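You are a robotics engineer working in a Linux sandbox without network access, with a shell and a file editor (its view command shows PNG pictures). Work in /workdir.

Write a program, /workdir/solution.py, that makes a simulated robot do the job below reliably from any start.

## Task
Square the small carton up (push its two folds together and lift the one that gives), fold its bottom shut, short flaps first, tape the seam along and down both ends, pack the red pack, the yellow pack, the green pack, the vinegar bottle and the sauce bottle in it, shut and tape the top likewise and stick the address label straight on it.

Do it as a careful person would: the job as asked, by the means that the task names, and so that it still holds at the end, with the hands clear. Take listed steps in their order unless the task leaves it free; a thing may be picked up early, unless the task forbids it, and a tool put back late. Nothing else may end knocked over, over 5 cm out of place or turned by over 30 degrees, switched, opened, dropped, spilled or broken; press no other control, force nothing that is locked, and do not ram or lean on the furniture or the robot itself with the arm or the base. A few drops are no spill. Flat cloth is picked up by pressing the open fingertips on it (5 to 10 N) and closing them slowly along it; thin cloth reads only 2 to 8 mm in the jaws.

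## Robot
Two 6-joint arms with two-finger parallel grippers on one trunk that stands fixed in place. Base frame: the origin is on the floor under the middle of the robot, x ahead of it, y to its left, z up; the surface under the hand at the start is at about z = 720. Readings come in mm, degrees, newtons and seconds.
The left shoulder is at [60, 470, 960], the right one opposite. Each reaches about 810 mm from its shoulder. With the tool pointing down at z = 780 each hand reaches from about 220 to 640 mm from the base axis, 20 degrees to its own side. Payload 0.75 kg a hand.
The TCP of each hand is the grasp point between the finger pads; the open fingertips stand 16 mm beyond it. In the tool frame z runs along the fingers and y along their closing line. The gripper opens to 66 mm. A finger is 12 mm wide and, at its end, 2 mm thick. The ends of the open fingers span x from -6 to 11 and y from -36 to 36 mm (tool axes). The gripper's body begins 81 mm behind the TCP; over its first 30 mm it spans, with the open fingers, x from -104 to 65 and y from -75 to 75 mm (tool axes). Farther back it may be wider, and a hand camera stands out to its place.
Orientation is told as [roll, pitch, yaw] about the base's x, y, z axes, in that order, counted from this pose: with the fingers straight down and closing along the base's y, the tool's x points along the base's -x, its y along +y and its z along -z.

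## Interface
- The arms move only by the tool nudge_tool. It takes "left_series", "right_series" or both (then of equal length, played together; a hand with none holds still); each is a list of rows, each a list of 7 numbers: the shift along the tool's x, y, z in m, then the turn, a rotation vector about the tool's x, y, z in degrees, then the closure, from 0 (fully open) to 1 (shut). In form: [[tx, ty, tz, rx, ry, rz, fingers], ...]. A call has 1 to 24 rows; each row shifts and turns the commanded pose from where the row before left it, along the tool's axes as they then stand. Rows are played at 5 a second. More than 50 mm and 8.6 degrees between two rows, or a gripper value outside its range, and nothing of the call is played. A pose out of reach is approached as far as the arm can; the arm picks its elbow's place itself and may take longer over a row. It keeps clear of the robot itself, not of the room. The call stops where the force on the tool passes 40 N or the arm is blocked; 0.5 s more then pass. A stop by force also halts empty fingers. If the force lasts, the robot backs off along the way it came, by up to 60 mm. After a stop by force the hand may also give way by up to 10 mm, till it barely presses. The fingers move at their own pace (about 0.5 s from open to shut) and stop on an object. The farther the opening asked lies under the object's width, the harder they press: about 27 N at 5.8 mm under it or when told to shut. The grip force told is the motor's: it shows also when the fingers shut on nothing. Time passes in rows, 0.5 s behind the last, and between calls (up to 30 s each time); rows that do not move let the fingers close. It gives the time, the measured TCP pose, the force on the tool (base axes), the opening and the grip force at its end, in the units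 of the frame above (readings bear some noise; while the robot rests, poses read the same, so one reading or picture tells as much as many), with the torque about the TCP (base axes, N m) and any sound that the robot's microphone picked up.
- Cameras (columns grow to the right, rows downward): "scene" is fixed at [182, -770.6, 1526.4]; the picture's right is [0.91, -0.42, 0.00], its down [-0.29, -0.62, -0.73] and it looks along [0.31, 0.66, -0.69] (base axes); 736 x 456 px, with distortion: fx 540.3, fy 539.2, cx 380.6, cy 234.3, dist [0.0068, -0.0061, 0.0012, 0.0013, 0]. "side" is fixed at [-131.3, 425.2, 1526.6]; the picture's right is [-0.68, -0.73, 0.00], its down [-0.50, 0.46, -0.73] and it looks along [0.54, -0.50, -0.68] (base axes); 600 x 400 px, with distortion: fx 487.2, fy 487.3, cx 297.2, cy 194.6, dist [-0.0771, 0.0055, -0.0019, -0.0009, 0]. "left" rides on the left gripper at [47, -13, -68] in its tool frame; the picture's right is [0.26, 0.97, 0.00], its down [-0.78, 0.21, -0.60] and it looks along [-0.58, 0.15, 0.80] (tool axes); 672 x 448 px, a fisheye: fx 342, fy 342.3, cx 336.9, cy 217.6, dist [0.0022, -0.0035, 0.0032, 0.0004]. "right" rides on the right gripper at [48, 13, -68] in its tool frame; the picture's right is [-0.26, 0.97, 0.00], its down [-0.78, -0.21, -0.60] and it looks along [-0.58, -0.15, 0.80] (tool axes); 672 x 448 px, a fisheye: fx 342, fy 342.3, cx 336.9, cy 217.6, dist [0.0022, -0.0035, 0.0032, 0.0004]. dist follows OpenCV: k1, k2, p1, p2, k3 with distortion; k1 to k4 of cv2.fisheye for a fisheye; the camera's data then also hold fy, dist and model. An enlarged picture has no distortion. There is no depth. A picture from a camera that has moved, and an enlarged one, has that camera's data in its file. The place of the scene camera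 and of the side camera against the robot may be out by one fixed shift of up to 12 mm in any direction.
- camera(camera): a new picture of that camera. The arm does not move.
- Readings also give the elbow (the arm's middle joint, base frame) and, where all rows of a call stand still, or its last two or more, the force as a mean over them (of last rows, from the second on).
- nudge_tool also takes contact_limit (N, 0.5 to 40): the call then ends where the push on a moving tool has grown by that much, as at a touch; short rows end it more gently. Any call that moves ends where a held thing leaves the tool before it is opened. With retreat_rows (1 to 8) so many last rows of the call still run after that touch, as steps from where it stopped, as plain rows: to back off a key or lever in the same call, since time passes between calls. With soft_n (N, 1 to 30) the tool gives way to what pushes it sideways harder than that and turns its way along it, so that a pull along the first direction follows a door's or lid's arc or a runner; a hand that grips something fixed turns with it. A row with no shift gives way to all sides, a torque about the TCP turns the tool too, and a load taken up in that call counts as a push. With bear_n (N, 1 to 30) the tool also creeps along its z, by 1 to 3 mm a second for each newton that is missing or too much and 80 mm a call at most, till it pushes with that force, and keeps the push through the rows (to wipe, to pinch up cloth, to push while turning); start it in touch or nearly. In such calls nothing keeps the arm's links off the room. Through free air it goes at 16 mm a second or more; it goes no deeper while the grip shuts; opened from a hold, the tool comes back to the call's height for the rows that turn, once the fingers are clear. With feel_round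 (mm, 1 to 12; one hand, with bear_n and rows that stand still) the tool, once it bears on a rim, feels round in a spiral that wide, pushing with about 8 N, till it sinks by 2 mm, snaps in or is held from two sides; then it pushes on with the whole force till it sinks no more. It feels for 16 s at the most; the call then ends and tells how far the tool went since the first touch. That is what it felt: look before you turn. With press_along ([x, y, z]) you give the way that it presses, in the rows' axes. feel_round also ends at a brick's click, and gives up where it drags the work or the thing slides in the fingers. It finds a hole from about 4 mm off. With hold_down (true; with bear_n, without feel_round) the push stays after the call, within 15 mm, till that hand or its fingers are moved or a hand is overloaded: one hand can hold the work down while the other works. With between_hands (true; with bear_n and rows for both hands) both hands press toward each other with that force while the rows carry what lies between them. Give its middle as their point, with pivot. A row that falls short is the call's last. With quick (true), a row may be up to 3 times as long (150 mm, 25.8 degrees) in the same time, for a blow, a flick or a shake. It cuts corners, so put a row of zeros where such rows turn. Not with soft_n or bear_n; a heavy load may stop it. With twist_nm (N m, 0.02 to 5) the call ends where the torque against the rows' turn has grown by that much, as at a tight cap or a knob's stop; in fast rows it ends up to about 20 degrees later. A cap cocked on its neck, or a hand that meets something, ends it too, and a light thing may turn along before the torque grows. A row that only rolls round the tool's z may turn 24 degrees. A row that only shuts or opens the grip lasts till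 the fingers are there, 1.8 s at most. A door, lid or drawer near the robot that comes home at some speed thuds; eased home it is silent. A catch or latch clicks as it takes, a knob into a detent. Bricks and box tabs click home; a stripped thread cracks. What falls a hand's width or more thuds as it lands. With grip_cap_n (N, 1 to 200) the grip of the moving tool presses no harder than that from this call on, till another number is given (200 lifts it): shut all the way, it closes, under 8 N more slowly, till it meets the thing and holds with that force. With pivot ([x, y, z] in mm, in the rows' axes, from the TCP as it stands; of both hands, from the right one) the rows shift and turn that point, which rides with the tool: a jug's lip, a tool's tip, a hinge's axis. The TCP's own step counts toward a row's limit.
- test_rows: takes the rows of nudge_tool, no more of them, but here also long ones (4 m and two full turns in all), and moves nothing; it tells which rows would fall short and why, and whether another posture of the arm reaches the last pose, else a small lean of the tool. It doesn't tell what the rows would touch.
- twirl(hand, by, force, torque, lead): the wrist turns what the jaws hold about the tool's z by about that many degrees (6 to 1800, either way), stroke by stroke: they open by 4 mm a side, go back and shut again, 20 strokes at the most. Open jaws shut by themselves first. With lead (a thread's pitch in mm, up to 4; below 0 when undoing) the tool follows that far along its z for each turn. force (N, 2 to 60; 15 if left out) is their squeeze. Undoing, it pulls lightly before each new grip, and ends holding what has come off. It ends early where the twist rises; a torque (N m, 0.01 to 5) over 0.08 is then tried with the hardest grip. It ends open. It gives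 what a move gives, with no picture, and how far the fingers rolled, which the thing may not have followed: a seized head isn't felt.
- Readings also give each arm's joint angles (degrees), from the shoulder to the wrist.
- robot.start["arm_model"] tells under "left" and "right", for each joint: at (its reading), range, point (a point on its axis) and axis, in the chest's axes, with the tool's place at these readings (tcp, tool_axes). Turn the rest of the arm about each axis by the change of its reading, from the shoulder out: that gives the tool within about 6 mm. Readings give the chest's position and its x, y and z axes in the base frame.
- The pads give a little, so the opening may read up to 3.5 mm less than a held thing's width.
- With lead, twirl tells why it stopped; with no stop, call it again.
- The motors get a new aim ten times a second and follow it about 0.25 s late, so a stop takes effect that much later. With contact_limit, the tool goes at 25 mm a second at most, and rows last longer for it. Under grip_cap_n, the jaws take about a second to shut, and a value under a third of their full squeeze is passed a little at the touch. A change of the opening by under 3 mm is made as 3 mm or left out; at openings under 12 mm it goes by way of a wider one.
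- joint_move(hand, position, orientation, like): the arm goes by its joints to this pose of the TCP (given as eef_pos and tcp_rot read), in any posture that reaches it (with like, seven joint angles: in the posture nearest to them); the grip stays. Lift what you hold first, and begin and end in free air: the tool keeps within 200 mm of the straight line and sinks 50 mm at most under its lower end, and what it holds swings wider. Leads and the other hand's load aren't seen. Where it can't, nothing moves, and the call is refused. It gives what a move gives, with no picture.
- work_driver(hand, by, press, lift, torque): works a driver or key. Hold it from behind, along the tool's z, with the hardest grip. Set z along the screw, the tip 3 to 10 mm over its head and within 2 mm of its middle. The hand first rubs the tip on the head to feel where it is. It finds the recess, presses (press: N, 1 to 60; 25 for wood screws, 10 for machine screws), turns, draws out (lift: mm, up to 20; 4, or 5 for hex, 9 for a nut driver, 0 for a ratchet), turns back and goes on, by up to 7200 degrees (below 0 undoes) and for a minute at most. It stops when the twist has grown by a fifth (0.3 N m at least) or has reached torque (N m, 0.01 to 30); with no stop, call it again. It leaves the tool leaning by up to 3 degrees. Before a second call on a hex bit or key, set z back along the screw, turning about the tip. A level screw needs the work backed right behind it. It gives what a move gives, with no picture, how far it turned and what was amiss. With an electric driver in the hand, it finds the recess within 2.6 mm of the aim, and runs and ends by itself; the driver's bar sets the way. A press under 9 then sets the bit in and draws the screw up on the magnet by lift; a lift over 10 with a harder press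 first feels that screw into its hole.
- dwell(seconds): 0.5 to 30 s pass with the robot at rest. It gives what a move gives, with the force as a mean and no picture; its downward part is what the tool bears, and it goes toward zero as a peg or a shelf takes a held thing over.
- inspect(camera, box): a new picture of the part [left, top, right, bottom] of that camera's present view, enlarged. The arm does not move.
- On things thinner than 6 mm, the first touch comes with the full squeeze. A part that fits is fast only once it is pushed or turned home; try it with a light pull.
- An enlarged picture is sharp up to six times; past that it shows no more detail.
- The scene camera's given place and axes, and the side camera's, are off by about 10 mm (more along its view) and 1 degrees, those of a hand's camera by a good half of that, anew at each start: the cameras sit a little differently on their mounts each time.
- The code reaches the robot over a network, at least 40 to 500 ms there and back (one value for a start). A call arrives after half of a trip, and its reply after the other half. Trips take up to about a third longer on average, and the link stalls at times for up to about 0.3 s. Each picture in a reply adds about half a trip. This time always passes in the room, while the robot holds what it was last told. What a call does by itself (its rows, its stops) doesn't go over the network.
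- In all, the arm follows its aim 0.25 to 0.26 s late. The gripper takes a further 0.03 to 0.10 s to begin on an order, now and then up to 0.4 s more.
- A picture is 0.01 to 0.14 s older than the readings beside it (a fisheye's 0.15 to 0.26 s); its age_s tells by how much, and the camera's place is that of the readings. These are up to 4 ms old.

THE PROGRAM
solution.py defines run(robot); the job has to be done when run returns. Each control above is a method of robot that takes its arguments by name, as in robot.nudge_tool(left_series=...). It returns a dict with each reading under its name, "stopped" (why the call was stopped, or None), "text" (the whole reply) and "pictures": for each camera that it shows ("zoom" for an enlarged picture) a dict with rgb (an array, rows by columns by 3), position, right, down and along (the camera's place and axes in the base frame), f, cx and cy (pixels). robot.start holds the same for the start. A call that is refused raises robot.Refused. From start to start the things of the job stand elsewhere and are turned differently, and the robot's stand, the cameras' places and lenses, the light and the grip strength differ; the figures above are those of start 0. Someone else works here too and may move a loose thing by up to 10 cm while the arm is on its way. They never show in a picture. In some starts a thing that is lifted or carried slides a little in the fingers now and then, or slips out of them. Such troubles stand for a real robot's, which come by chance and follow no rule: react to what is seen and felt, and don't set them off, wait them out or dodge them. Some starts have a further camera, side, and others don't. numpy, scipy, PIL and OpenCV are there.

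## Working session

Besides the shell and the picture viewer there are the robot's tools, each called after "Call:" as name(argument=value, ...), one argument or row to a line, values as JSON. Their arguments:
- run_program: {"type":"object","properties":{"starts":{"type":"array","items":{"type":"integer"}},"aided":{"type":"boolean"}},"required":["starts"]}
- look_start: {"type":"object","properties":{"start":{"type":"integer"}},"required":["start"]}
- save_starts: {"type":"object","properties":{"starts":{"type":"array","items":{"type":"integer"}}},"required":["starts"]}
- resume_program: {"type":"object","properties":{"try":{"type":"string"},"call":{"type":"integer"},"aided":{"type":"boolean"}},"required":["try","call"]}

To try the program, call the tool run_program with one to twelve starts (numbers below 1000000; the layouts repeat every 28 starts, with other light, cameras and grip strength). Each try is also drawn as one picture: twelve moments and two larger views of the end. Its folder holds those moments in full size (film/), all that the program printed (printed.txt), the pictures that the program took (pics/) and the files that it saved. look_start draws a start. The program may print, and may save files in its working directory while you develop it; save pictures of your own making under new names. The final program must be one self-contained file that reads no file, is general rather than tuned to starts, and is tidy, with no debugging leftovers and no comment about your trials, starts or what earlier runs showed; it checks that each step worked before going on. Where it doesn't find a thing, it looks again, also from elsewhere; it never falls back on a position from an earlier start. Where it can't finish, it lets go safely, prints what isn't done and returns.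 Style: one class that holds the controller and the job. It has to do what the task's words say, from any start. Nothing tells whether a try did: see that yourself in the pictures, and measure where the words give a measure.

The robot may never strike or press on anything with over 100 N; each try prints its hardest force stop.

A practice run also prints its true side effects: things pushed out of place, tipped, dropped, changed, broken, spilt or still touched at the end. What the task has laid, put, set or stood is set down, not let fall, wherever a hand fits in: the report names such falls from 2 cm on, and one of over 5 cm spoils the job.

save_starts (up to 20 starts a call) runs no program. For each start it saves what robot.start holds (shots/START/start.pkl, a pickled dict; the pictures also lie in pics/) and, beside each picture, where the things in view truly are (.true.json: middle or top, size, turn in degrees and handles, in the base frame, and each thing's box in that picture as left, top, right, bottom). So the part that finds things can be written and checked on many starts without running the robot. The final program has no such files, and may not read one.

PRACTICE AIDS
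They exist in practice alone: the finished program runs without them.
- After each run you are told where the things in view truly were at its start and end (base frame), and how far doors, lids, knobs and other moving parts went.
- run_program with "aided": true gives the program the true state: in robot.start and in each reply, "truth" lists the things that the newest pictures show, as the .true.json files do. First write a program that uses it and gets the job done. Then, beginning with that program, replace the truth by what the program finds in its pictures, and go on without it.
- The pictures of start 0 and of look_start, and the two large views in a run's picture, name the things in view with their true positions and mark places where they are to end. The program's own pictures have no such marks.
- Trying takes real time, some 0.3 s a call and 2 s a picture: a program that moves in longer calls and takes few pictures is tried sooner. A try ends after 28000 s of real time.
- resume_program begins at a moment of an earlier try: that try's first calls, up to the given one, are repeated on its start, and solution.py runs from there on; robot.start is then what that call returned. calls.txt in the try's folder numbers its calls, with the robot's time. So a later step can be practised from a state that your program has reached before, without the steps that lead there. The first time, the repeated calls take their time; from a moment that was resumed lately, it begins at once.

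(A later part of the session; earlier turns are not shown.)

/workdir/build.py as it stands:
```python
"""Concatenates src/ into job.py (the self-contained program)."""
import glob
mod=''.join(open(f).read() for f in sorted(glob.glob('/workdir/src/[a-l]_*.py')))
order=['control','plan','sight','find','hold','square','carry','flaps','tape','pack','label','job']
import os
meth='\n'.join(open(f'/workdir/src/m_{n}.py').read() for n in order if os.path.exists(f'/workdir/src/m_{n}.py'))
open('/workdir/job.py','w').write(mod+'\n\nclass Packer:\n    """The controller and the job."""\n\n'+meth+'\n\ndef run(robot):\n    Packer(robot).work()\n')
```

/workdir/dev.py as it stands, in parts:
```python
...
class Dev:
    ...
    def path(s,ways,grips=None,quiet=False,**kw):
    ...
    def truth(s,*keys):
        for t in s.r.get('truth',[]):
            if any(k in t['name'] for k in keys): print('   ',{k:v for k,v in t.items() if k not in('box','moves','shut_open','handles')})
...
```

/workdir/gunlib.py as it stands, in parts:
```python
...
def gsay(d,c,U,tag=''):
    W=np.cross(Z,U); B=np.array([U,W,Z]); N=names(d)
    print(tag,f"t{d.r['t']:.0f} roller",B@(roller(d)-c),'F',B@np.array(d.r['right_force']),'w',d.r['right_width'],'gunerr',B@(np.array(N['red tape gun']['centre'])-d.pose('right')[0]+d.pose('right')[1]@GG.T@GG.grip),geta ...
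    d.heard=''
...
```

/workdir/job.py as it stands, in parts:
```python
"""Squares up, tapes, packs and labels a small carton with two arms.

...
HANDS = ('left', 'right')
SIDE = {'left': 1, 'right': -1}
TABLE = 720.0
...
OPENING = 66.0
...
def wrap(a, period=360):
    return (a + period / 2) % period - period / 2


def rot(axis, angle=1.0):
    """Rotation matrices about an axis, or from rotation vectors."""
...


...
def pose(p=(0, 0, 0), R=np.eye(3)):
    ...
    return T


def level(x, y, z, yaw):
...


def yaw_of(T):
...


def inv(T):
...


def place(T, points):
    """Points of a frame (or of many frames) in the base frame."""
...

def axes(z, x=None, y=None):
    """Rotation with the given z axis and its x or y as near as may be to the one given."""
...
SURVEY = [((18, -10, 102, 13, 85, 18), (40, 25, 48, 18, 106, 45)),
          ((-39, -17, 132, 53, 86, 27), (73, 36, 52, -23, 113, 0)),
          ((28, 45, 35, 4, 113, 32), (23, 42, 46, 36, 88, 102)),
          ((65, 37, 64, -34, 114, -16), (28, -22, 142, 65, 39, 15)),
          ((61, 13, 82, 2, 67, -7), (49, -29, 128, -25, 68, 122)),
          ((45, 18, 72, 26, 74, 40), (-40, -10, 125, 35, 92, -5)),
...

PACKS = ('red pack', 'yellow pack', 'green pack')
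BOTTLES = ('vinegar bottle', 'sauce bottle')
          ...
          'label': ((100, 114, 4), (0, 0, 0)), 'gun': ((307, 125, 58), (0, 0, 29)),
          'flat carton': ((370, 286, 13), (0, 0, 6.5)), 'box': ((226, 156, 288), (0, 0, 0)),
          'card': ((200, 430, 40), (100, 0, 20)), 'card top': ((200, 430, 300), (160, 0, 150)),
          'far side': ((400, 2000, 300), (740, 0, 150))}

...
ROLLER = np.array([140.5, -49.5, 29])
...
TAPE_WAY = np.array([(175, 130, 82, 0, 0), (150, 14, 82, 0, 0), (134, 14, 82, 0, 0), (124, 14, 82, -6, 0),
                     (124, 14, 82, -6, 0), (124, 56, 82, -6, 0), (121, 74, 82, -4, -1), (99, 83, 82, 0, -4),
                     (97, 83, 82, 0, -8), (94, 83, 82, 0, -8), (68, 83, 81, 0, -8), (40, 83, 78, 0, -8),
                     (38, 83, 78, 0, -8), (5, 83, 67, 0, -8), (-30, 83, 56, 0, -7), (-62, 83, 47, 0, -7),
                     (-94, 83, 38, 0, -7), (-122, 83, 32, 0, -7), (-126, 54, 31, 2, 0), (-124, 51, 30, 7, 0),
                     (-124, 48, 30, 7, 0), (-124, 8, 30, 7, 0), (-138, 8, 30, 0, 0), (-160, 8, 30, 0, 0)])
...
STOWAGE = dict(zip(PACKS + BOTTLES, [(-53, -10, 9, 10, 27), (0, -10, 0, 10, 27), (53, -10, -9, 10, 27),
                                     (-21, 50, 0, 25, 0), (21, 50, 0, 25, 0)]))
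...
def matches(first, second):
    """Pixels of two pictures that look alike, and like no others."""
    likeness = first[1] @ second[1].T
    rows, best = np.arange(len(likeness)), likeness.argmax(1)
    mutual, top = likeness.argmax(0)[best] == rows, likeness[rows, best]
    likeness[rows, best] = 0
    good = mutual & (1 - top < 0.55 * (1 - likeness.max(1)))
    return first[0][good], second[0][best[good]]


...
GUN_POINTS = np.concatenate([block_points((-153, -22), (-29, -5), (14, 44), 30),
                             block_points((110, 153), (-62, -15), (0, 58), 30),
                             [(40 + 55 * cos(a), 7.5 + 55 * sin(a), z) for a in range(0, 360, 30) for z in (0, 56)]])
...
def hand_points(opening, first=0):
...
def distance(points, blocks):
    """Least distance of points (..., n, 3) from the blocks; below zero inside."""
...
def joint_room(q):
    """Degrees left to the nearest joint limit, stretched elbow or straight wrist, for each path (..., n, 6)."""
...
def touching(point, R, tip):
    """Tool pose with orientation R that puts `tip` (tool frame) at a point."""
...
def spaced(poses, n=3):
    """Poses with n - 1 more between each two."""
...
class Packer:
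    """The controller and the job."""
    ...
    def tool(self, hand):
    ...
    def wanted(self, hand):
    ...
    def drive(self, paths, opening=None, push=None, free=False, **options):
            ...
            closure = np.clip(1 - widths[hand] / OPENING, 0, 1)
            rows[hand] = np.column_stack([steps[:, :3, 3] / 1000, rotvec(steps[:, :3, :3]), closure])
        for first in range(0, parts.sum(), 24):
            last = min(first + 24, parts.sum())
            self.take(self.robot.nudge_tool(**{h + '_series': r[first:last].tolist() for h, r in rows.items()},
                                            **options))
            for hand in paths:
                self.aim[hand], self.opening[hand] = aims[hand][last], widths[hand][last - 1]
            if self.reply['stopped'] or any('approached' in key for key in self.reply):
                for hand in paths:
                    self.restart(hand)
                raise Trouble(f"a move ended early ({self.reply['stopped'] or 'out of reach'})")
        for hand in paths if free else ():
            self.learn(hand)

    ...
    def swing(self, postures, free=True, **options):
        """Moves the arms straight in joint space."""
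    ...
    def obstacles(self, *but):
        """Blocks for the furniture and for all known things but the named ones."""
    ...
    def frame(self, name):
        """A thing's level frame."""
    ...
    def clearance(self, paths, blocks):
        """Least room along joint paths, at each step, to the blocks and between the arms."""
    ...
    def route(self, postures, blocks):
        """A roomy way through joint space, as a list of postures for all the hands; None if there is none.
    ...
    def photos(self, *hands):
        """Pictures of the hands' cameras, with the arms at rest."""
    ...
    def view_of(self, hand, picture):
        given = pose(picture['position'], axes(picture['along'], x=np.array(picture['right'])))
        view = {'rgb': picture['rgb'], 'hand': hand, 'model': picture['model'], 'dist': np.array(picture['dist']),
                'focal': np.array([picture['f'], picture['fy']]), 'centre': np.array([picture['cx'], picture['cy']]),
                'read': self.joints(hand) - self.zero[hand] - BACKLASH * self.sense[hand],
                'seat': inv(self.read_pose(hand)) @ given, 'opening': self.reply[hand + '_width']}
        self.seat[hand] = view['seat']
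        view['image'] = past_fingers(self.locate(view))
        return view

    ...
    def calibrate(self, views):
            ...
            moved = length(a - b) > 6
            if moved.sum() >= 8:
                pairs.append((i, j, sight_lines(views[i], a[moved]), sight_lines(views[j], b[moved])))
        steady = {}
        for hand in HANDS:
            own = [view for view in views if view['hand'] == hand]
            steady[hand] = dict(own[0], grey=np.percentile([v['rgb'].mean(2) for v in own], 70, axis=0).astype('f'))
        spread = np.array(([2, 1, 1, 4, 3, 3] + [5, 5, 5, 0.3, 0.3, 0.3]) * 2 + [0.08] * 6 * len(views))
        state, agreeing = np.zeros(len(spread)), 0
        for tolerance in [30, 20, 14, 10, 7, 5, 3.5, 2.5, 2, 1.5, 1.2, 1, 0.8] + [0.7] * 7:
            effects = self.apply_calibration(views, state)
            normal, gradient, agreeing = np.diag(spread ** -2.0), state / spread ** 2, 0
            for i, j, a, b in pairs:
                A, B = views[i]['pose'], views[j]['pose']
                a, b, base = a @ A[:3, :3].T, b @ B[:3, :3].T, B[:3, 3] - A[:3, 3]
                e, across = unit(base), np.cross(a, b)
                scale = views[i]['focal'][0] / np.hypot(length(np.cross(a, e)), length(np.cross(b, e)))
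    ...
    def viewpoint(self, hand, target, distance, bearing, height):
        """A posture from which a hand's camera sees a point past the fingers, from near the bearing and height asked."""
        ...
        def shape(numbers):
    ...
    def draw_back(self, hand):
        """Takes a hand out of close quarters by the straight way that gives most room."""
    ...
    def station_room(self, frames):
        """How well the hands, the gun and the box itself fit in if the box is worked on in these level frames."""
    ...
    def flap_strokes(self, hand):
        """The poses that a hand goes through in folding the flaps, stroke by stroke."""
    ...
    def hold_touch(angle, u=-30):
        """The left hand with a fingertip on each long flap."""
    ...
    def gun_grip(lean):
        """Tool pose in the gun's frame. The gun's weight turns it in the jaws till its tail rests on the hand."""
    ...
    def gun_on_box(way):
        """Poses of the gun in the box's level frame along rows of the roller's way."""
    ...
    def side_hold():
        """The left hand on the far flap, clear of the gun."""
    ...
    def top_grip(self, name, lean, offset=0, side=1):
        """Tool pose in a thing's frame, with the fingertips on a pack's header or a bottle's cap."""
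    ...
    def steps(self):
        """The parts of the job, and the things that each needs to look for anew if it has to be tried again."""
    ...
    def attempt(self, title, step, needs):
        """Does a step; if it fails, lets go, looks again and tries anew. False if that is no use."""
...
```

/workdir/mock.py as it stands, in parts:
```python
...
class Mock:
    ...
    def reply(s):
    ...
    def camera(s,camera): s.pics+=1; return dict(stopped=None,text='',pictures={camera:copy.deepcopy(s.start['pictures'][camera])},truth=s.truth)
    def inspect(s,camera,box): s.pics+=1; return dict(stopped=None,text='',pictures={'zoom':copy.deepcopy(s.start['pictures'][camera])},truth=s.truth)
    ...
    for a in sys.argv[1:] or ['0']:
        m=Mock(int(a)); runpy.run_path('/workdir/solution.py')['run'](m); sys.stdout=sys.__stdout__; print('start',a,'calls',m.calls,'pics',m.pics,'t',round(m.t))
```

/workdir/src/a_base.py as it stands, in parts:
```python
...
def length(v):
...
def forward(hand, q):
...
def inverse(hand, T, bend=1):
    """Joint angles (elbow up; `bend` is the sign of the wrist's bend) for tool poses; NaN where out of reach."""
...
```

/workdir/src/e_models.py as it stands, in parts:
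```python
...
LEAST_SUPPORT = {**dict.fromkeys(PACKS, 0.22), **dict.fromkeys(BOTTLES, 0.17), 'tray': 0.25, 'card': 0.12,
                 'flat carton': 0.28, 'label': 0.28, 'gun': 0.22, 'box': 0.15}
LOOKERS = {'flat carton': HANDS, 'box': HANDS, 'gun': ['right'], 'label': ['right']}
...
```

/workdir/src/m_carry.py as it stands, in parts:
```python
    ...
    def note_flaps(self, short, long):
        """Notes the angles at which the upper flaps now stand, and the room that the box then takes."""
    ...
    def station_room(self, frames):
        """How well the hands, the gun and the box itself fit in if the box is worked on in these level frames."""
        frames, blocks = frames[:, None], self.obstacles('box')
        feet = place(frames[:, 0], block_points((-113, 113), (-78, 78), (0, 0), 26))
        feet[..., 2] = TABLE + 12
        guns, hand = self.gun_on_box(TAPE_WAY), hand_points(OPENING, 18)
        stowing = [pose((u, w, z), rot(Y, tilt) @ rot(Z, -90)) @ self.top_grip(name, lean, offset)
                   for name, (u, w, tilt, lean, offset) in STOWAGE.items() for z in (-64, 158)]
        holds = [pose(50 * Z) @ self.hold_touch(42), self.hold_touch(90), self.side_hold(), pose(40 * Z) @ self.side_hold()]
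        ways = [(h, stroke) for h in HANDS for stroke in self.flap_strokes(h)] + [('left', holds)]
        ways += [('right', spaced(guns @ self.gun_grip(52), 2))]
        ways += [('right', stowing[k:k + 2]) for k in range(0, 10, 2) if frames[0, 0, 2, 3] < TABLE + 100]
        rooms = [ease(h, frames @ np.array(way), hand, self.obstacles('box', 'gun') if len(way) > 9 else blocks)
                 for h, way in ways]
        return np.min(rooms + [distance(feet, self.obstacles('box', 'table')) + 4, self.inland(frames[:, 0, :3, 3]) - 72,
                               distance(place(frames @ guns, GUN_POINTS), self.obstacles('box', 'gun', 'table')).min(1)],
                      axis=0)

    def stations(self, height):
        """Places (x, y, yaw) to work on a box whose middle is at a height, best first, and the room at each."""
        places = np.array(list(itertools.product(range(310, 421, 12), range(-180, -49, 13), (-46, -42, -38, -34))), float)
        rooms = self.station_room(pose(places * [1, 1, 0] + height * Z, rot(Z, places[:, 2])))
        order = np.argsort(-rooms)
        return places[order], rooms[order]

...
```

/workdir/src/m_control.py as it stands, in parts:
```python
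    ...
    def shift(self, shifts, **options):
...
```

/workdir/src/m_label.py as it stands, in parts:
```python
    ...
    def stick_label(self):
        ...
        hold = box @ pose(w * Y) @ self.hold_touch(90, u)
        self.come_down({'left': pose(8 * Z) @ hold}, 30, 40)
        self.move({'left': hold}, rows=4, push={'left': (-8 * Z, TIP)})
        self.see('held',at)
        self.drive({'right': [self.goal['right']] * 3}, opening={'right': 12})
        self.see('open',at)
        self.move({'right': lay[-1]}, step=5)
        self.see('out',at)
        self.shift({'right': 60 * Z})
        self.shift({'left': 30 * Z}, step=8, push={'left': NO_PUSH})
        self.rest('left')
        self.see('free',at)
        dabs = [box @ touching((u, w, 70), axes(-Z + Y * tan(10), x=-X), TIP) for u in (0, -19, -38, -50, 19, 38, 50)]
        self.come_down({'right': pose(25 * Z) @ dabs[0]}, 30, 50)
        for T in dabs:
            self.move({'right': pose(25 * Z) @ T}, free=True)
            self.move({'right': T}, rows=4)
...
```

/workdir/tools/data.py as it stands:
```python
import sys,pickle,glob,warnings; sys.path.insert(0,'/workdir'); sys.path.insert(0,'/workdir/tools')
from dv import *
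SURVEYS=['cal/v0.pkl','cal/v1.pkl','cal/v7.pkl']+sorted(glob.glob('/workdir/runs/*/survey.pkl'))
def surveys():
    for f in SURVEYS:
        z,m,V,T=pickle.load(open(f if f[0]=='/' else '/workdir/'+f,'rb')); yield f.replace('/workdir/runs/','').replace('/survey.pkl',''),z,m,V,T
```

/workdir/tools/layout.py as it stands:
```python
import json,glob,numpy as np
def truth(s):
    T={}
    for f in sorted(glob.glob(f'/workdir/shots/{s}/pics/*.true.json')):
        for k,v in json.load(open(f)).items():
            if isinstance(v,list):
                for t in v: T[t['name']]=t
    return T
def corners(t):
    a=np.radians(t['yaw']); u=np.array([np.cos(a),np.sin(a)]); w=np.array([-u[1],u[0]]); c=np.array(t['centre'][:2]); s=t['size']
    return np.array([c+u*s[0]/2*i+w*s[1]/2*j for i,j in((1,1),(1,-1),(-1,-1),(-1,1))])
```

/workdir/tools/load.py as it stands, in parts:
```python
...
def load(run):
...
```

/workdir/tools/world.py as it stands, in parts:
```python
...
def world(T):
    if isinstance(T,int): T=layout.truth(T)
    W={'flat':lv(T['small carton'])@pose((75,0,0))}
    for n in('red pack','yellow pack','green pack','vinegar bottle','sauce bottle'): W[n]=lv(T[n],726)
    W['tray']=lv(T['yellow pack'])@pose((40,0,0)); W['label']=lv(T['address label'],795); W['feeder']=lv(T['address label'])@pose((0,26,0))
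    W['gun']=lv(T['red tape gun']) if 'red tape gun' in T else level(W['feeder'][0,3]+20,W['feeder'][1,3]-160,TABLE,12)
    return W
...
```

```bash
cd /workdir; cp dv.py /tmp/dv_old.py; cat > dv.py <<'E'
"""Dev harness around job.Packer (not part of the final program)."""
import sys,pickle,os,time,traceback
import numpy as np
np.set_printoptions(precision=1,suppress=True,linewidth=170)
import job
from job import *
def tolog(): sys.stdout=open('log.txt','w',buffering=1)
class Spy:
    """wraps the robot: counts calls, keeps truths"""
    def __init__(s,robot,n=0):
        s.r=robot; s.start=robot.start; s.Refused=robot.Refused; s.T={}; s.n=n; s.note(robot.start)
    def note(s,r):
        s.last=r
        for t in r.get('truth',[]): s.T[t['name']]=t
    def __getattr__(s,k):
        f=getattr(s.r,k)
        def g(**a):
            r=f(**a); s.n+=1; s.note(r)
            if r.get('stopped'): print('   STOP',s.n,r['stopped'][:140])
            for key in r:
                if 'approached' in key: print('   SHORT',s.n,key,r[key])
            return r
        return g
def lv(t,z=TABLE): return level(t['centre'][0],t['centre'][1],z,t['yaw'])
def room(G):
    E=level(G[0,3]-213,G[1,3],TABLE,6.7); C=E@pose((392,235,0))
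    return {'far side':E@pose((0,-G[1,3],0)),'card':C,'card top':C}
def world(T):
    W={'flat carton':lv(T['small carton'])@pose((75,0,0))}
    for n in PACKS+BOTTLES: W[n]=lv(T[n],726)
    W['tray']=lv(T['yellow pack'])@pose((40,0,0)); W['label']=lv(T['address label'],795); W['feeder']=lv(T['address label'])@pose((0,28,0))
    W['gun']=lv(T['red tape gun']) if 'red tape gun' in T else level(W['feeder'][0,3]+20,W['feeder'][1,3]-160,TABLE,12)
    return {**W,**room(W['gun'])}
MOCK=bool(os.environ.get('MOCK'))
TRUE={'flat carton':'small carton','box':'small carton','gun':'red tape gun','label':'address label'}
class Dev(Packer):
    def __init__(s,robot,state=None):
        s.V=[]; s.first=0; s.quiet=False
        Packer.__init__(s,Spy(robot))
        if state:
            d=pickle.load(open(state,'rb')); s.robot.T={**d.pop('_T'),**s.robot.T}; s.robot.n=d.pop('_n'); s.__dict__.update(d)
            if MOCK: s.robot.r.aim=dict(s.aim)
    def save(s,name):
        d={k:v for k,v in s.__dict__.items() if k not in('robot','V') and not callable(v)}; d['reply']={k:v for k,v in s.reply.items() if k not in('pictures','truth')}
        pickle.dump(dict(d,_T=s.robot.T,_n=s.robot.n),open(name+'.pkl','wb')); pickle.dump(s.V,open('views.pkl','wb'))
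    def carton(s):
        T={t['name']:t for t in s.robot.last.get('truth',[])}; sh=lambda n:''.join(w[0] for w in n.split()[2:])
        c=T.get('small carton'); return ' '.join(f"{sh(n)}:{t['now']:.0f}" for n,t in sorted(T.items()) if 'now' in t and 'carton' in n and abs(t['now'])>.5 and sh(n)!='bw')+(f" c{[int(x) for x in c['centre']]} {c['yaw']:.0f} {c['tilt']}" if c else '')
    def note(s,tag,hands=HANDS,frame=None):
        if MOCK: return
        F=frame if frame is not None else s.things.get('box',s.things.get('flat carton',np.eye(4))); R=F[:3,:3].T
        print('     ',s.robot.n,tag,*[f"{h[0]} e{R@(s.tool(h)-s.wanted(h))[:3,3]} F{(R@s.reply[h+'_force']).round().astype(int)}" for h in hands],'|',s.carton(),*s.sounds); s.sounds=[]
    def gunnote(s,tag,box,grip):
        if MOCK: return
        t=s.tool('right'); R=box[:3,:3].T
        print('     ',s.robot.n,*(tag if isinstance(tag,tuple) else [tag]),"roller",place(inv(box)@t@inv(grip),ROLLER),'F',(R@s.reply['right_force']).round().astype(int),'w',s.reply['right_width'],'|',s.carton()[-36:],*s.sounds); s.sounds=[]
    def view_of(s,hand,pic):
        v=Packer.view_of(s,hand,pic); v['n']=s.robot.n
        if not MOCK: s.V.append(dict({k:x for k,x in v.items() if k not in('rgb','image')},things=dict(s.things),flaps=s.flaps.copy(),shear=s.shear,taken=dict(s.taken),shapes=dict(s.shapes),truth={t['name']:t for t in s.robot.last.get('truth',[])},step=s.first))
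        return v
    def survey(s):
        if MOCK:
            s.swing({h:np.array(q,float) for h,q in zip(HANDS,SURVEY[-1])}); s.things=world(s.robot.T)
            s.seat={h:pose([47,-13*SIDE[h],-68],axes([-.58,.15*SIDE[h],.8],x=np.array([.26*SIDE[h],.97,0]))) for h in HANDS}; return
        Packer.survey(s); print('zero',*[s.zero[h] for h in HANDS])
    def calibrate(s,V):
        n=Packer.calibrate(s,V); s.V[-len(V):]=[dict(o,**{k:v[k] for k in('pose','tool','joints')}) for o,v in zip(s.V[-len(V):],V)]; print('agreeing',n); return n
    def fit(s,name,views,guess,slack,spread=None):
        if MOCK: return guess,np.zeros(9),1.
        r=Packer.fit(s,name,views,guess,slack,spread); s.lastviews=[v['n'] for v in views]; return r
    def find(s,name,*a):
        return True if MOCK else Packer.find(s,name,*a)
    def is_taped(s,views): return True if MOCK else Packer.is_taped(s,views)
    def adopt(s,name,T,ch,sup):
        if MOCK: return True
        old=s.things.get(name); ok=Packer.adopt(s,name,T,ch,sup); t=s.robot.T.get(TRUE.get(name,name)); out=f"   {'saw' if ok else 'MISS'} {name} {s.lastviews[-3:]} {sup:.2f} at {T[:3,3].round().astype(int)} {yaw_of(T):.0f}"
        if old is not None: out+=f" moved {(T-old)[:3,3]} {wrap(yaw_of(T)-yaw_of(old),180):.1f}"
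        if t:
            c=place(T,{'box':(0,75,0),'flat carton':(-75,0,2)}.get(name,s.shapes[name][1])); out+=f" err {c-t['centre']} {0 if name in BOTTLES else wrap(yaw_of(T)-t['yaw'],180):.1f}"
        if name=='box': out+=f" sh {s.shear:.0f} {s.flaps.ravel().round().astype(int)} | {s.carton().split(' c[')[0]}"
        print(out,*s.sounds); s.sounds=[]; return ok
    def seize(s,hand,name,grip,points,widths): Packer.seize(s,hand,name,grip,points,(0,99) if MOCK else widths)
    def inhand(s,hand):
        if not MOCK and s.taken[hand][0]!='gun': s.photos(hand); print('   inhand',s.robot.n,s.reply[hand+'_width'])
    def packed_check(s,name):
        if MOCK: return
        v=s.photos('right'); T,_,sup=s.fit(name,v,s.things[name],0,(5,5,3,0,6,4)); t=s.robot.T.get(name)
        print('   packed',name,s.robot.n,'%.2f'%sup,(inv(s.things[name])@T)[:3,3],'true',place(inv(s.frame('box')),t['centre']),t['tilt'])
    def see(s,tag,at):
        if not MOCK and tag in('hover','out','free'): s.photos('right')
        s.lab(tag,at,HANDS)
    def lab(p,tag,F,hands=('right',)):
        if MOCK: return
        if tag=='off': p.photos('right')
        t={t['name']:t for t in p.robot.last.get('truth',[])}.get('address label')
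        print('     ',p.robot.n,tag,*([place(inv(F),t['centre']),'yaw',round(wrap(t['yaw']-yaw_of(F))),'tilt',t['tilt'],t['foot_top_z']] if t else []),*[f"{h[0]} e{F[:3,:3].T@(p.tool(h)-p.wanted(h))[:3,3]} w{p.reply[h+'_width']}" for h in hands],*p.sounds); p.sounds=[]
    def open_sleeve(s,st,h):
        if MOCK:
            F=s.things['flat carton']; o=s.tool; s.tool=s.wanted
            try: return Packer.open_sleeve(s,st,h)
            finally: del s.tool
        return Packer.open_sleeve(s,st,h)
    def go(s,last=99,tries=4):
        S=s.steps()
        while s.first<min(last,len(S)):
            title,step,needs=S[s.first]; print(f'== {s.first} {title} call {s.robot.n} t {s.reply["t"]:.0f} cpu {time.process_time():.0f}'); s.save(f's{s.first}'); left=[tries]
            def counted():
                left[0]-=1
                try: step()
                except Trouble as e:
                    print('   at call',s.robot.n,'in',' < '.join(f.name for f in traceback.extract_tb(e.__traceback__)[:0:-1]))
                    if left[0]<=0: print('GIVEN UP',title,e); raise SystemExit
                    raise
            try: ok=s.attempt(title,counted,needs)
            except SystemExit: ok=False
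            if not ok: print('FAILED',title); s.save('sx'); return
            s.first+=1
        print(f'== end call {s.robot.n} t {s.reply["t"]:.0f} cpu {time.process_time():.0f}'); s.save(f's{s.first}')
def guard(f):
    def run(robot):
        if not MOCK: tolog()
        try: f(robot)
        except Exception: traceback.print_exc(file=sys.stdout)
    return run
def fixedpix(pic,P):
    d=np.array(P,float)-pic['position']; z=d@pic['along']; return np.array([pic['cx']+pic['f']*(d@pic['right'])/z,pic['cy']+pic['f']*(d@pic['down'])/z]),z
def zoomat(p,cam,P,r):
    if MOCK: return
    pic=p.__dict__.setdefault('cams',{}).get(cam)
    if pic is None: pic=p.cams[cam]=p.robot.camera(camera=cam)['pictures'][cam]
    (x,y),z=fixedpix(pic,P); k=r*pic['f']/z; H,W=pic['rgb'].shape[:2]
    p.robot.inspect(camera=cam,box=[int(max(0,x-k*1.3)),int(max(0,y-k)),int(min(W,x+k*1.3)),int(min(H,y+k))])
E
cat > solution.py <<'E'
import sys; sys.path.insert(0,'/workdir')
from dv import *
@guard
def run(robot):
    Dev(robot).go(tries=1)
E
time python3 mock.py 13 2>&1 | cut -c1-200
```

```text
== 0 finding the things call 0 t 0 cpu 1
== 1 squaring the carton up call 1 t 3 cpu 1
== 2 standing it bottom up call 37 t 63 cpu 3
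station [ 358. -115.  -42.] 27
carry [ 358. -115.  -42.] -90 28 {'left': (65, 30.0, -60.0, np.int64(-1)), 'right': (54, 0, 0, np.int64(1))}
== 3 folding the bottom call 68 t 110 cpu 16
station room 27 0
== 4 taping the bottom call 164 t 228 cpu 17
station room 27 0
   grip gun 1.00 [0. 0. 0.] [-0. -0. -0.]
   grip gun 1.00 [ 0.  0. -0.] [-0.  0.  0.]
== 5 turning the carton upright call 262 t 353 cpu 18
station [ 406. -102.  -42.] 13
carry [ 382.  -108.5  -65. ] -90 16 {'left': (65, 30.0, -60.0, np.int64(-1)), 'right': (54, 0, 0, np.int64(1))}
carry [ 406. -102.  -42.] -90 16 {'left': (65, 0.0, -90.0, np.int64(-1)), 'right': (54, 0, 25, np.int64(1))}
== 6 packing the red pack call 321 t 444 cpu 41
red pack relay [270.  60.] -90
== 7 packing the yellow pack call 396 t 535 cpu 42
yellow pack relay [270.  60.] -90
== 8 packing the green pack call 470 t 620 cpu 43
green pack relay [270.  60.] -90
== 9 packing the vinegar bottle call 543 t 699 cpu 44
vinegar bottle relay [290. 120.] 0
== 10 packing the sauce bottle call 618 t 786 cpu 46
sauce bottle relay [290. 120.] 0
== 11 folding the top call 693 t 877 cpu 48
station room 13 0
== 12 taping the top call 786 t 985 cpu 49
station room 13 0
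   grip gun 1.00 [ 0. -0.  0.] [ 0. -0. -0.]
   grip gun 1.00 [0. 0. 0.] [0. 0. 0.]
== 13 sticking the label on call 883 t 1109 cpu 50
== 14 drawing the hands clear call 983 t 1243 cpu 55
== end call 984 t 1245 cpu 55
start 13 calls 930 pics 54 t 1245
real	0m58.903s
user	0m53.357s
sys	0m2.238s
```

```bash
cd /workdir; cat > /tmp/t9.py <<'E'
import sys; sys.path.insert(0,'/workdir/tools')
from data import *
import mock,layout
p=Packer(mock.Mock(13)); p.things=world(layout.truth(13)); del p.things['flat carton']
def parts(p,F):
    frames=F[None,None]; blocks=p.obstacles('box'); guns,hand=p.gun_on_box(TAPE_WAY),hand_points(OPENING,18)
    stowing=[pose((u,w,z),rot(Y,tilt)@rot(Z,-90))@p.top_grip(name,lean,offset) for name,(u,w,tilt,lean,offset) in STOWAGE.items() for z in(-64,158)]
    holds=[pose(50*Z)@p.hold_touch(42),p.hold_touch(90),p.side_hold(),pose(40*Z)@p.side_hold()]
    ways=[(h,s) for h in HANDS for s in p.flap_strokes(h)]+[('left',holds),('right',spaced(guns@p.gun_grip(52),2))]+[('right',stowing[k:k+2]) for k in range(0,10,2)]
    return ' '.join('%d/%d'%(2*joint_room(inverse(h,F@np.array(w))),distance(place(F@np.array(w),hand),p.obstacles('gun') if len(w)>9 else blocks).min()) for h,w in ways)
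for z in (790,864):
  for x in (335,358,382,406): print(z,x,parts(p,level(x,-110,z,-41)))
E
python3 /tmp/t9.py
```

```text
790 335 64/80 35/42 42/102 89/106 45/55 83/108 -22/67 26/38 74/98 76/115 77/110 33/95 32/97
790 358 60/97 29/58 47/120 83/105 40/55 88/105 -11/85 29/38 78/110 79/118 79/110 36/97 35/97
790 382 55/114 24/75 52/140 75/104 33/55 90/104 1/106 31/38 77/110 75/118 77/110 39/97 40/97
790 406 50/133 19/89 53/142 66/92 25/54 83/103 14/125 33/38 71/110 70/118 71/110 44/97 45/97
864 335 73/130 35/104 64/162 79/163 31/129 102/176 14/131 34/112 53/133 49/152 51/166 56/136 55/161
864 358 68/147 30/115 68/174 74/161 25/128 99/175 22/141 38/112 47/152 44/171 47/165 58/154 58/170
864 382 63/164 24/130 66/188 67/140 19/110 95/174 31/154 40/112 37/172 32/178 37/164 61/171 62/166
864 406 57/182 19/144 49/195 59/121 11/89 91/173 40/149 42/112 -198/184 -198/176 -198/163 64/171 62/165
```

```bash
cd /workdir; cat >> /tmp/t9.py <<'E'
F=level(358,-110,790,-41)
print(inverse('left',F@np.array([pose(50*Z)@p.hold_touch(42),p.hold_touch(90),p.side_hold(),pose(40*Z)@p.side_hold()])))
print(inverse('left',F@np.array(p.flap_strokes('left')[1])))
for az in (-58,-50,-40,-30):
  for lean in (53,60,45):
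    inward=rot(Z,az)@X; T=touching((-15,58,70),axes(inward*tan(lean)-Z,x=inward),END_TIP)
    G=p.gun_on_box(TAPE_WAY[12:]); G=spaced(G,3); H=place(T,hand_points(16,0))
    d=min(length(H[:,None]-np.r_[place(g,GUN_POINTS),place(g@p.gun_grip(52),hand_points(22))][None]).min() for g in G)
    print(az,lean,inverse('left',F@T),round(d))
E
python3 /tmp/t9.py | tail -21
```

```text
[[ 70.   31.6  71.4 -28.7  42.4  44.4]
 [ 70.   38.   78.4 -38.6  31.3  56.7]
 [ 45.5  41.6  79.2  66.9  44.3  81.6]
 [ 45.5  37.7  77.8  62.2  46.5  88.3]]
[[  67.3   16.4  106.7  -93.4   22.8   72.2]
 [  67.3   27.5  110.2 -123.2   27.6  105. ]
 [  68.8   27.7  107.4 -116.7   27.2   68.8]
 [  70.9   28.7  105.  -111.7   28.    34.9]
 [  74.1   14.1  121.  -110.4   30.6   68.9]]
-58 53 [45.5 41.6 79.2 66.9 44.3 81.6] 19
-58 60 [44.1 42.5 82.4 79.9 46.  68.9] 20
-58 45 [47.3 41.6 74.4 51.3 45.3 96.9] 18
-50 53 [47.3 38.6 85.1 71.8 35.5 82.1] 18
-50 60 [46.1 39.4 88.6 88.4 37.7 65.5] 19
-50 45 [ 48.9  38.7  79.7  51.9  37.1 102. ] 17
-40 53 [50.2 35.7 90.6 79.  24.6 82.3] 9
-40 60 [ 49.2  36.4  94.5 102.9  27.9  58.3] 13
-40 45 [ 51.4  36.1  84.7  50.   27.1 111.4] 7
-30 53 [53.6 33.9 94.1 88.6 13.8 80.7] 4
-30 60 [ 53.   34.5  98.3 125.8  19.3  43.4] 7
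-30 45 [ 54.3  34.4  87.9  40.6  18.2 128.8] 5
```

```bash
cd /workdir; cat > tools/sub.py <<'E'
def sub(f,a,b,n=1):
    f='/workdir/'+f; s=open(f).read(); assert s.count(a)>=1,(f,a); open(f,'w').write(s.replace(a,b) if n==0 else s.replace(a,b,n))
def cut(f,a,b,new=''):
    f='/workdir/'+f; s=open(f).read(); i=s.index(a); j=s.index(b,i) if b else len(s); open(f,'w').write(s[:i]+new+s[j:])
E
python3 - <<'E'
import sys; sys.path.insert(0,'tools')
from sub import *
sub('src/m_carry.py',"""        holds = [pose(50 * Z) @ self.hold_touch(42), self.hold_touch(90), self.side_hold(), pose(40 * Z) @ self.side_hold()]
        ways = [(h, stroke) for h in HANDS for stroke in self.flap_strokes(h)] + [('left', holds)]
""","""        ways = [(h, stroke) for h in HANDS for stroke in self.flap_strokes(h)]
        ways += [('left', [pose(50 * Z) @ T, T]) for T in (self.hold_touch(90), self.side_hold())]
""")
sub('src/m_carry.py',"range(310, 421, 12), range(-180, -49, 13), (-46, -42, -38, -34)","range(325, 416, 15), range(-175, -54, 15), (-45, -41, -36)")
E
python3 build.py
cat > tools/mockall.sh <<'E'
#!/bin/bash
cd /workdir; mkdir -p /tmp/ml; export OMP_NUM_THREADS=1 OPENBLAS_NUM_THREADS=1
echo $@ | tr ' ' '\n' | xargs -P2 -I{} sh -c 'python3 mock.py {} > /tmp/ml/{}.txt 2>&1'
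E
cat > tools/mocksum.py <<'E'
import sys,re
for k in sys.argv[1:]:
    L=open(f'/tmp/ml/{k}.txt').read().split('\n'); o=[]
    for l in L:
        if l.startswith('station ['): o.append('S'+re.sub(r'[\s.]+',' ',l[8:]))
        if l.startswith('carry'): m=re.match(r'carry \[.*?\] (\S+) (\S+)',l); o.append(f'c{m[1]}:{m[2]}')
        if l.startswith('plan'): o.append(l)
        if l.startswith(('GIVEN','Trace','Trouble','While')) or 'Error' in l or 'at call' in l: o.append(l[:110])
        if l.startswith('== end'): o.append('OK '+l.split()[-1])
    print(k,*o)
E
chmod +x tools/mockall.sh; time tools/mockall.sh $(seq 0 27); python3 tools/mocksum.py $(seq 0 27)
```

```text
0 S[ 355 -100 -41 ] 28 c-90:30 S[ 400 -145 -41 ] 24 c-90:16 c-90:22 OK 43
1 S[ 355 -100 -41 ] 28 c-90:17 S[ 400 -100 -41 ] 19 c-90:23 c-90:16    at call 895 in travel < look < look_for < stick_label GIVEN UP sticking the label on no clear way for the right arm
2 S[415 -85 -41 ] 5 c-90:14 c0:29    at call 124 in travel < hover < fold_flaps GIVEN UP folding the bottom a place is out of reach
3 S[ 355 -100 -41 ] 28 c-90:35 S[ 400 -145 -41 ] 24 c-90:24 c-90:22 OK 39
4 S[ 340 -115 -41 ] 30 c-90:15 c0:32 S[ 400 -130 -41 ] 23 c-90:13 c-90:20 OK 51
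5 S[ 340 -115 -41 ] 30 c-90:4 c0:32 S[ 355 -160 -45 ] 10 c90:-1    at call 314 in carry < roll_box < stand_box < <lambda> GIVEN UP turning the carton upright there is no room to turn the carton
6 S[415 -85 -41 ] 3 c-90:28 c0:29    at call 120 in travel < hover < fold_flaps GIVEN UP folding the bottom a place is out of reach
7 S[ 355 -100 -41 ] 28 c-90:28 S[ 400 -130 -41 ] 23 c-90:20 c-90:20 OK 33
8 S[ 340 -160 -45 ] 27 c-90:14 S[ 385 -175 -45 ] 20 c-90:10 c-90:-1    at call 290 in carry < roll_box < stand_box < <lambda> GIVEN UP turning the carton upright there is no room to turn the carton
9 S[ 355 -100 -41 ] 28 c-90:31 S[400 -85 -41 ] 17 c-90:16 c-90:14    at call 902 in travel < look < look_for < stick_label GIVEN UP sticking the label on no clear way for the right arm
10 S[ 370 -100 -41 ] 24 c-90:13 S[ 400 -115 -41 ] 21 c-90:24 c-90:18 OK 40
11 S[ 340 -100 -41 ] 28 c-90:26 S[ 400 -130 -41 ] 23 c-90:13 c-90:20 OK 39
12 S[ 355 -100 -41 ] 28 c-90:24 S[ 400 -145 -41 ] 24 c-90:17 c-90:22 OK 36
13 S[ 340 -115 -41 ] 30 c-90:28 S[ 400 -100 -41 ] 17 c-90:13 c-90:15    at call 880 in travel < look < look_for < stick_label GIVEN UP sticking the label on no clear way for the right arm
14 S[ 355 -100 -41 ] 28 c-90:18 S[400 -85 -41 ] 17 c-90:16 c-90:14    at call 930 in drive < follow < move < shift < stick_label GIVEN UP sticking the label on a pose is out of the right arm's reach
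15 S[ 355 -100 -41 ] 28 c-90:20 S[ 400 -130 -41 ] 23 c-90:21 c-90:20 OK 38
16 S[415 -85 -41 ] -47 c-90:17 c0:29    at call 94 in travel < hover < fold_flaps GIVEN UP folding the bottom a place is out of reach
17 S[ 355 -100 -41 ] 28 c-90:25 S[ 400 -100 -41 ] 18 c-90:23 c-90:16 OK 37
18 S[ 355 -100 -41 ] 28 c-90:28 S[ 400 -145 -41 ] 24 c-90:24 c-90:22 OK 33
19 S[ 340 -115 -41 ] 30 c0:13 c-90:12 S[ 400 -130 -41 ] 23 c-90:13 c-90:14 OK 44
20 S[ 340 -115 -41 ] 30 c-90:15 S[ 385 -160 -45 ] 18 c-90:11 c-90:16 OK 48
21 S[ 370 -100 -41 ] 24 c-90:27 S[ 400 -160 -41 ] 23 c-90:20 c-90:10 OK 36
22 S[385 -85 -41 ] 21 c-90:25 S[ 400 -145 -41 ] 24 c-90:4 c-90:18 OK 38
23 S[ 340 -115 -41 ] 30 c-90:20 S[ 400 -145 -41 ] 23 c-90:13 c-90:11    at call 341 in plan_relay < pack < <lambda> GIVEN UP packing the red pack there is no room to hand the red pack over
24 S[ 355 -100 -41 ] 28 c-90:26 S[ 400 -100 -41 ] 19 c-90:16 c-90:16 OK 44
25 S[340 -70 -36 ] 23 c-90:21 c0:24 S[385 -55 -36 ] 15 c90:-4    at call 293 in carry < roll_box < stand_box < <lambda> GIVEN UP turning the carton upright there is no room to turn the carton
26 S[ 370 -100 -41 ] 24 c-90:24 S[ 400 -145 -41 ] 24 c-90:17 c-90:18 OK 34
27 S[400 -85 -41 ] 16 c-90:24 S[ 415 -130 -41 ] 20 c90:25 c90:17    at call 344 in plan_relay < pack < <lambda> GIVEN UP packing the red pack there is no room to hand the red pack over
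real	8m46.693s
user	16m17.984s
sys	0m11.227s
```

```bash
cd /workdir; cat > /tmp/t10.py <<'E'
import sys; sys.path.insert(0,'/workdir/tools')
from data import *
import layout,re
for f,z,m,V,T in surveys():
    k=int(re.search(r'(\d+)(\.pkl)?$',f)[1]); S=pickle.load(open(f'/workdir/shots/{k}/start.pkl','rb')); c=np.array(S['pictures']['scene']['position']); g=T['red tape gun']
    print(k,c,np.array(g['centre'])-c,g['yaw'])
print([ (k,*np.array(pickle.load(open(f'/workdir/shots/{k}/start.pkl','rb'))['pictures']['scene']['position'][:2]).round().astype(int).tolist()) for k in range(28)])
import mock
p=Packer(mock.Mock(13)); p.things=world(layout.truth(13)); del p.things['flat carton']
for x in (340,355,370,400):
    F=level(x,-110,790,-41); guns=p.gun_on_box(TAPE_WAY)
    print(x,p.station_room(F[None]),distance(place(F@guns,GUN_POINTS),p.obstacles('box','gun','table')).round().astype(int))
E
python3 /tmp/t10.py
```

```text
0 [ 182.  -770.6 1526.4] [ 370.   199.6 -777.4] 12.0
1 [1078.6  346.8 1485.3] [-576.6 -817.8 -736.3] 12.0
7 [-181.9 -577.5 1468.5] [ 678.9   31.5 -719.5] 12.0
13 [1006.2  299.1 1573.9] [-514.2 -779.1 -824.9] 11.0
2 [ 288.7 -605.5 1664.5] [ 245.3   66.5 -915.5] 13.0
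13 [1006.2  299.1 1573.9] [-514.2 -779.1 -824.9] 11.0
8 [ 228.6 -853.7 1538.4] [ 209.4  219.7 -789.4] 16.0
13 [1006.2  299.1 1573.9] [-514.2 -779.1 -824.9] 11.0
3 [ 684.1  452.2 1681.9] [-182.1 -973.2 -932.9] 12.0
[(0, 182, -771), (1, 1079, 347), (2, 289, -606), (3, 684, 452), (4, -166, 500), (5, 709, -474), (6, 835, -643), (7, -182, -578), (8, 229, -854), (9, -352, 775), (10, 151, -746), (11, -190, 661), (12, 181, -893), (13, 1006, 299), (14, -86, 695), (15, 203, -736), (16, 246, -745), (17, 248, -712), (18, 173, -480), (19, 112, -728), (20, 240, -724), (21, 1072, -29), (22, 239, -850), (23, -133, 648), (24, 1037, 117), (25, -147, 691), (26, 866, -685), (27, 341, -602)]
340 [0.6] [114  12  23  30  30  53  69  85  86  87  99 117 119 146 117  92  69  53  30  30  29  12   8   1]
355 [7.6] [114  11  22  29  29  52  69  84  85  86  99 115 116 142 130 105  81  62  44  44  43  15  15   8]
370 [9.6] [112  10  21  28  28  52  68  84  85  86  98 114 115 138 144 118  94  74  58  59  58  24  17  15]
400 [7.6] [ 83   8  19  26  26  51  67  83  84  85  97 112 113 136 161 146 121  99  79  76  73  49  41  26]
```

```bash
cd /workdir; python3 - <<'E'
import sys; sys.path.insert(0,'tools')
from sub import *
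sub('src/m_carry.py',"""                               distance(place(frames @ guns, GUN_POINTS), self.obstacles('box', 'gun', 'table')).min(1)],
                      axis=0)""","""                               distance(place(frames @ guns, GUN_POINTS), gunless[:1] + gunless[2:]).min(1) + 14], axis=0)""")
sub('src/m_carry.py',"self.obstacles('box', 'gun') if len(way)","gunless if len(way)")
sub('src/m_carry.py',"frames, blocks = frames[:, None], self.obstacles('box')","frames, blocks, gunless = frames[:, None], self.obstacles('box'), self.obstacles('box', 'gun')")
sub('src/m_label.py',"self.shift({'right': 60 * Z})","self.draw_back('right')")
sub('src/e_models.py',"'box': 0.15}","'box': 0.1}")
E
python3 build.py; cat > /tmp/t11.py <<'E'
import sys; sys.path.insert(0,'/workdir/tools')
from data import *
import mock,layout
p=Packer(mock.Mock(13)); p.things=world(layout.truth(13)); del p.things['flat carton']
p.seat={h:pose([47,-13*SIDE[h],-68],axes([-.58,.15*SIDE[h],.8],x=np.array([.26*SIDE[h],.97,0]))) for h in HANDS}
p.things['box']=level(358,-110,790,-41); p.note_flaps(90,90); p.flaps[:]=90; p.note_flaps(90,90)
p.goal['left']=p.viewpoint('left',np.array([358,-110,790.]),325,92,50); p.goal['right']=p.viewpoint('right',np.array([358,-110,790.]),325,-92,50)
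print(p.goal)
for turn,h,far in ((0, 50, 1), (50, 65, 1.1), (-40, 60, 1.25), (20, 78, 1.4)):
    q=p.viewpoint('right',p.things['label'][:3,3],far*258,-92-turn,h); print(q,forward('right',q)[:3,3],p.clearance({'right':q[None]},p.obstacles()),p.route({'right':q},p.obstacles()) is not None)
    p.goal['right']=q
E
python3 /tmp/t11.py; tail -8 /tmp/ml/13.txt
```

```text
{'left': array([ 32.3,  27.1,  91.9,  60.2,  69.3, -20.5]), 'right': array([  7.3,  11.3, 109.6,  51.5,  83.4,  -2.9])}
[-19.9  30.2  94.6  48.   95.3   7.2] [ 446.6 -453.1  919.7] [109.8] True
[  5.6  -0.3 106.7  16.5  76.1 -14. ] [ 392.2 -382.1  984. ] [156.3] True
[-12.3  36.9  61.   42.8 110.   67.4] [ 515.4 -438.9  996.2] [128.1] True
[-4.2  6.9 85.9 30.1 96.9 40.6] [ 428.8 -397.2 1066. ] [227.5] True
station room 17 0
   grip gun 1.00 [-0. -0.  0.] [ 0. -0. -0.]
   grip gun 1.00 [ 0. -0.  0.] [ 0. -0. -0.]
== 13 sticking the label on call 877 t 1089 cpu 35
   at call 880 in travel < look < look_for < stick_label
GIVEN UP sticking the label on no clear way for the right arm
FAILED sticking the label on
start 13 calls 829 pics 51 t 1094
```

```bash
cd /workdir; python3 - <<'E'
import sys; sys.path.insert(0,'tools')
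from sub import *
sub('mock.py',"        m=Mock(int(a));","        os.makedirs('/tmp/mock/'+a,exist_ok=True); os.chdir('/tmp/mock/'+a); m=Mock(int(a));")
E
tools/mockall.sh 13 1; python3 tools/mocksum.py 13 1
```

```text
13 S[ 340 -115 -41 ] 30 c-90:28 S[ 370 -100 -41 ] 25 c-90:8 c-90:10 OK 43
1 S[ 355 -100 -41 ] 28 c-90:17 S[ 370 -100 -41 ] 25 c-90:19 c-90:21 OK 40
```

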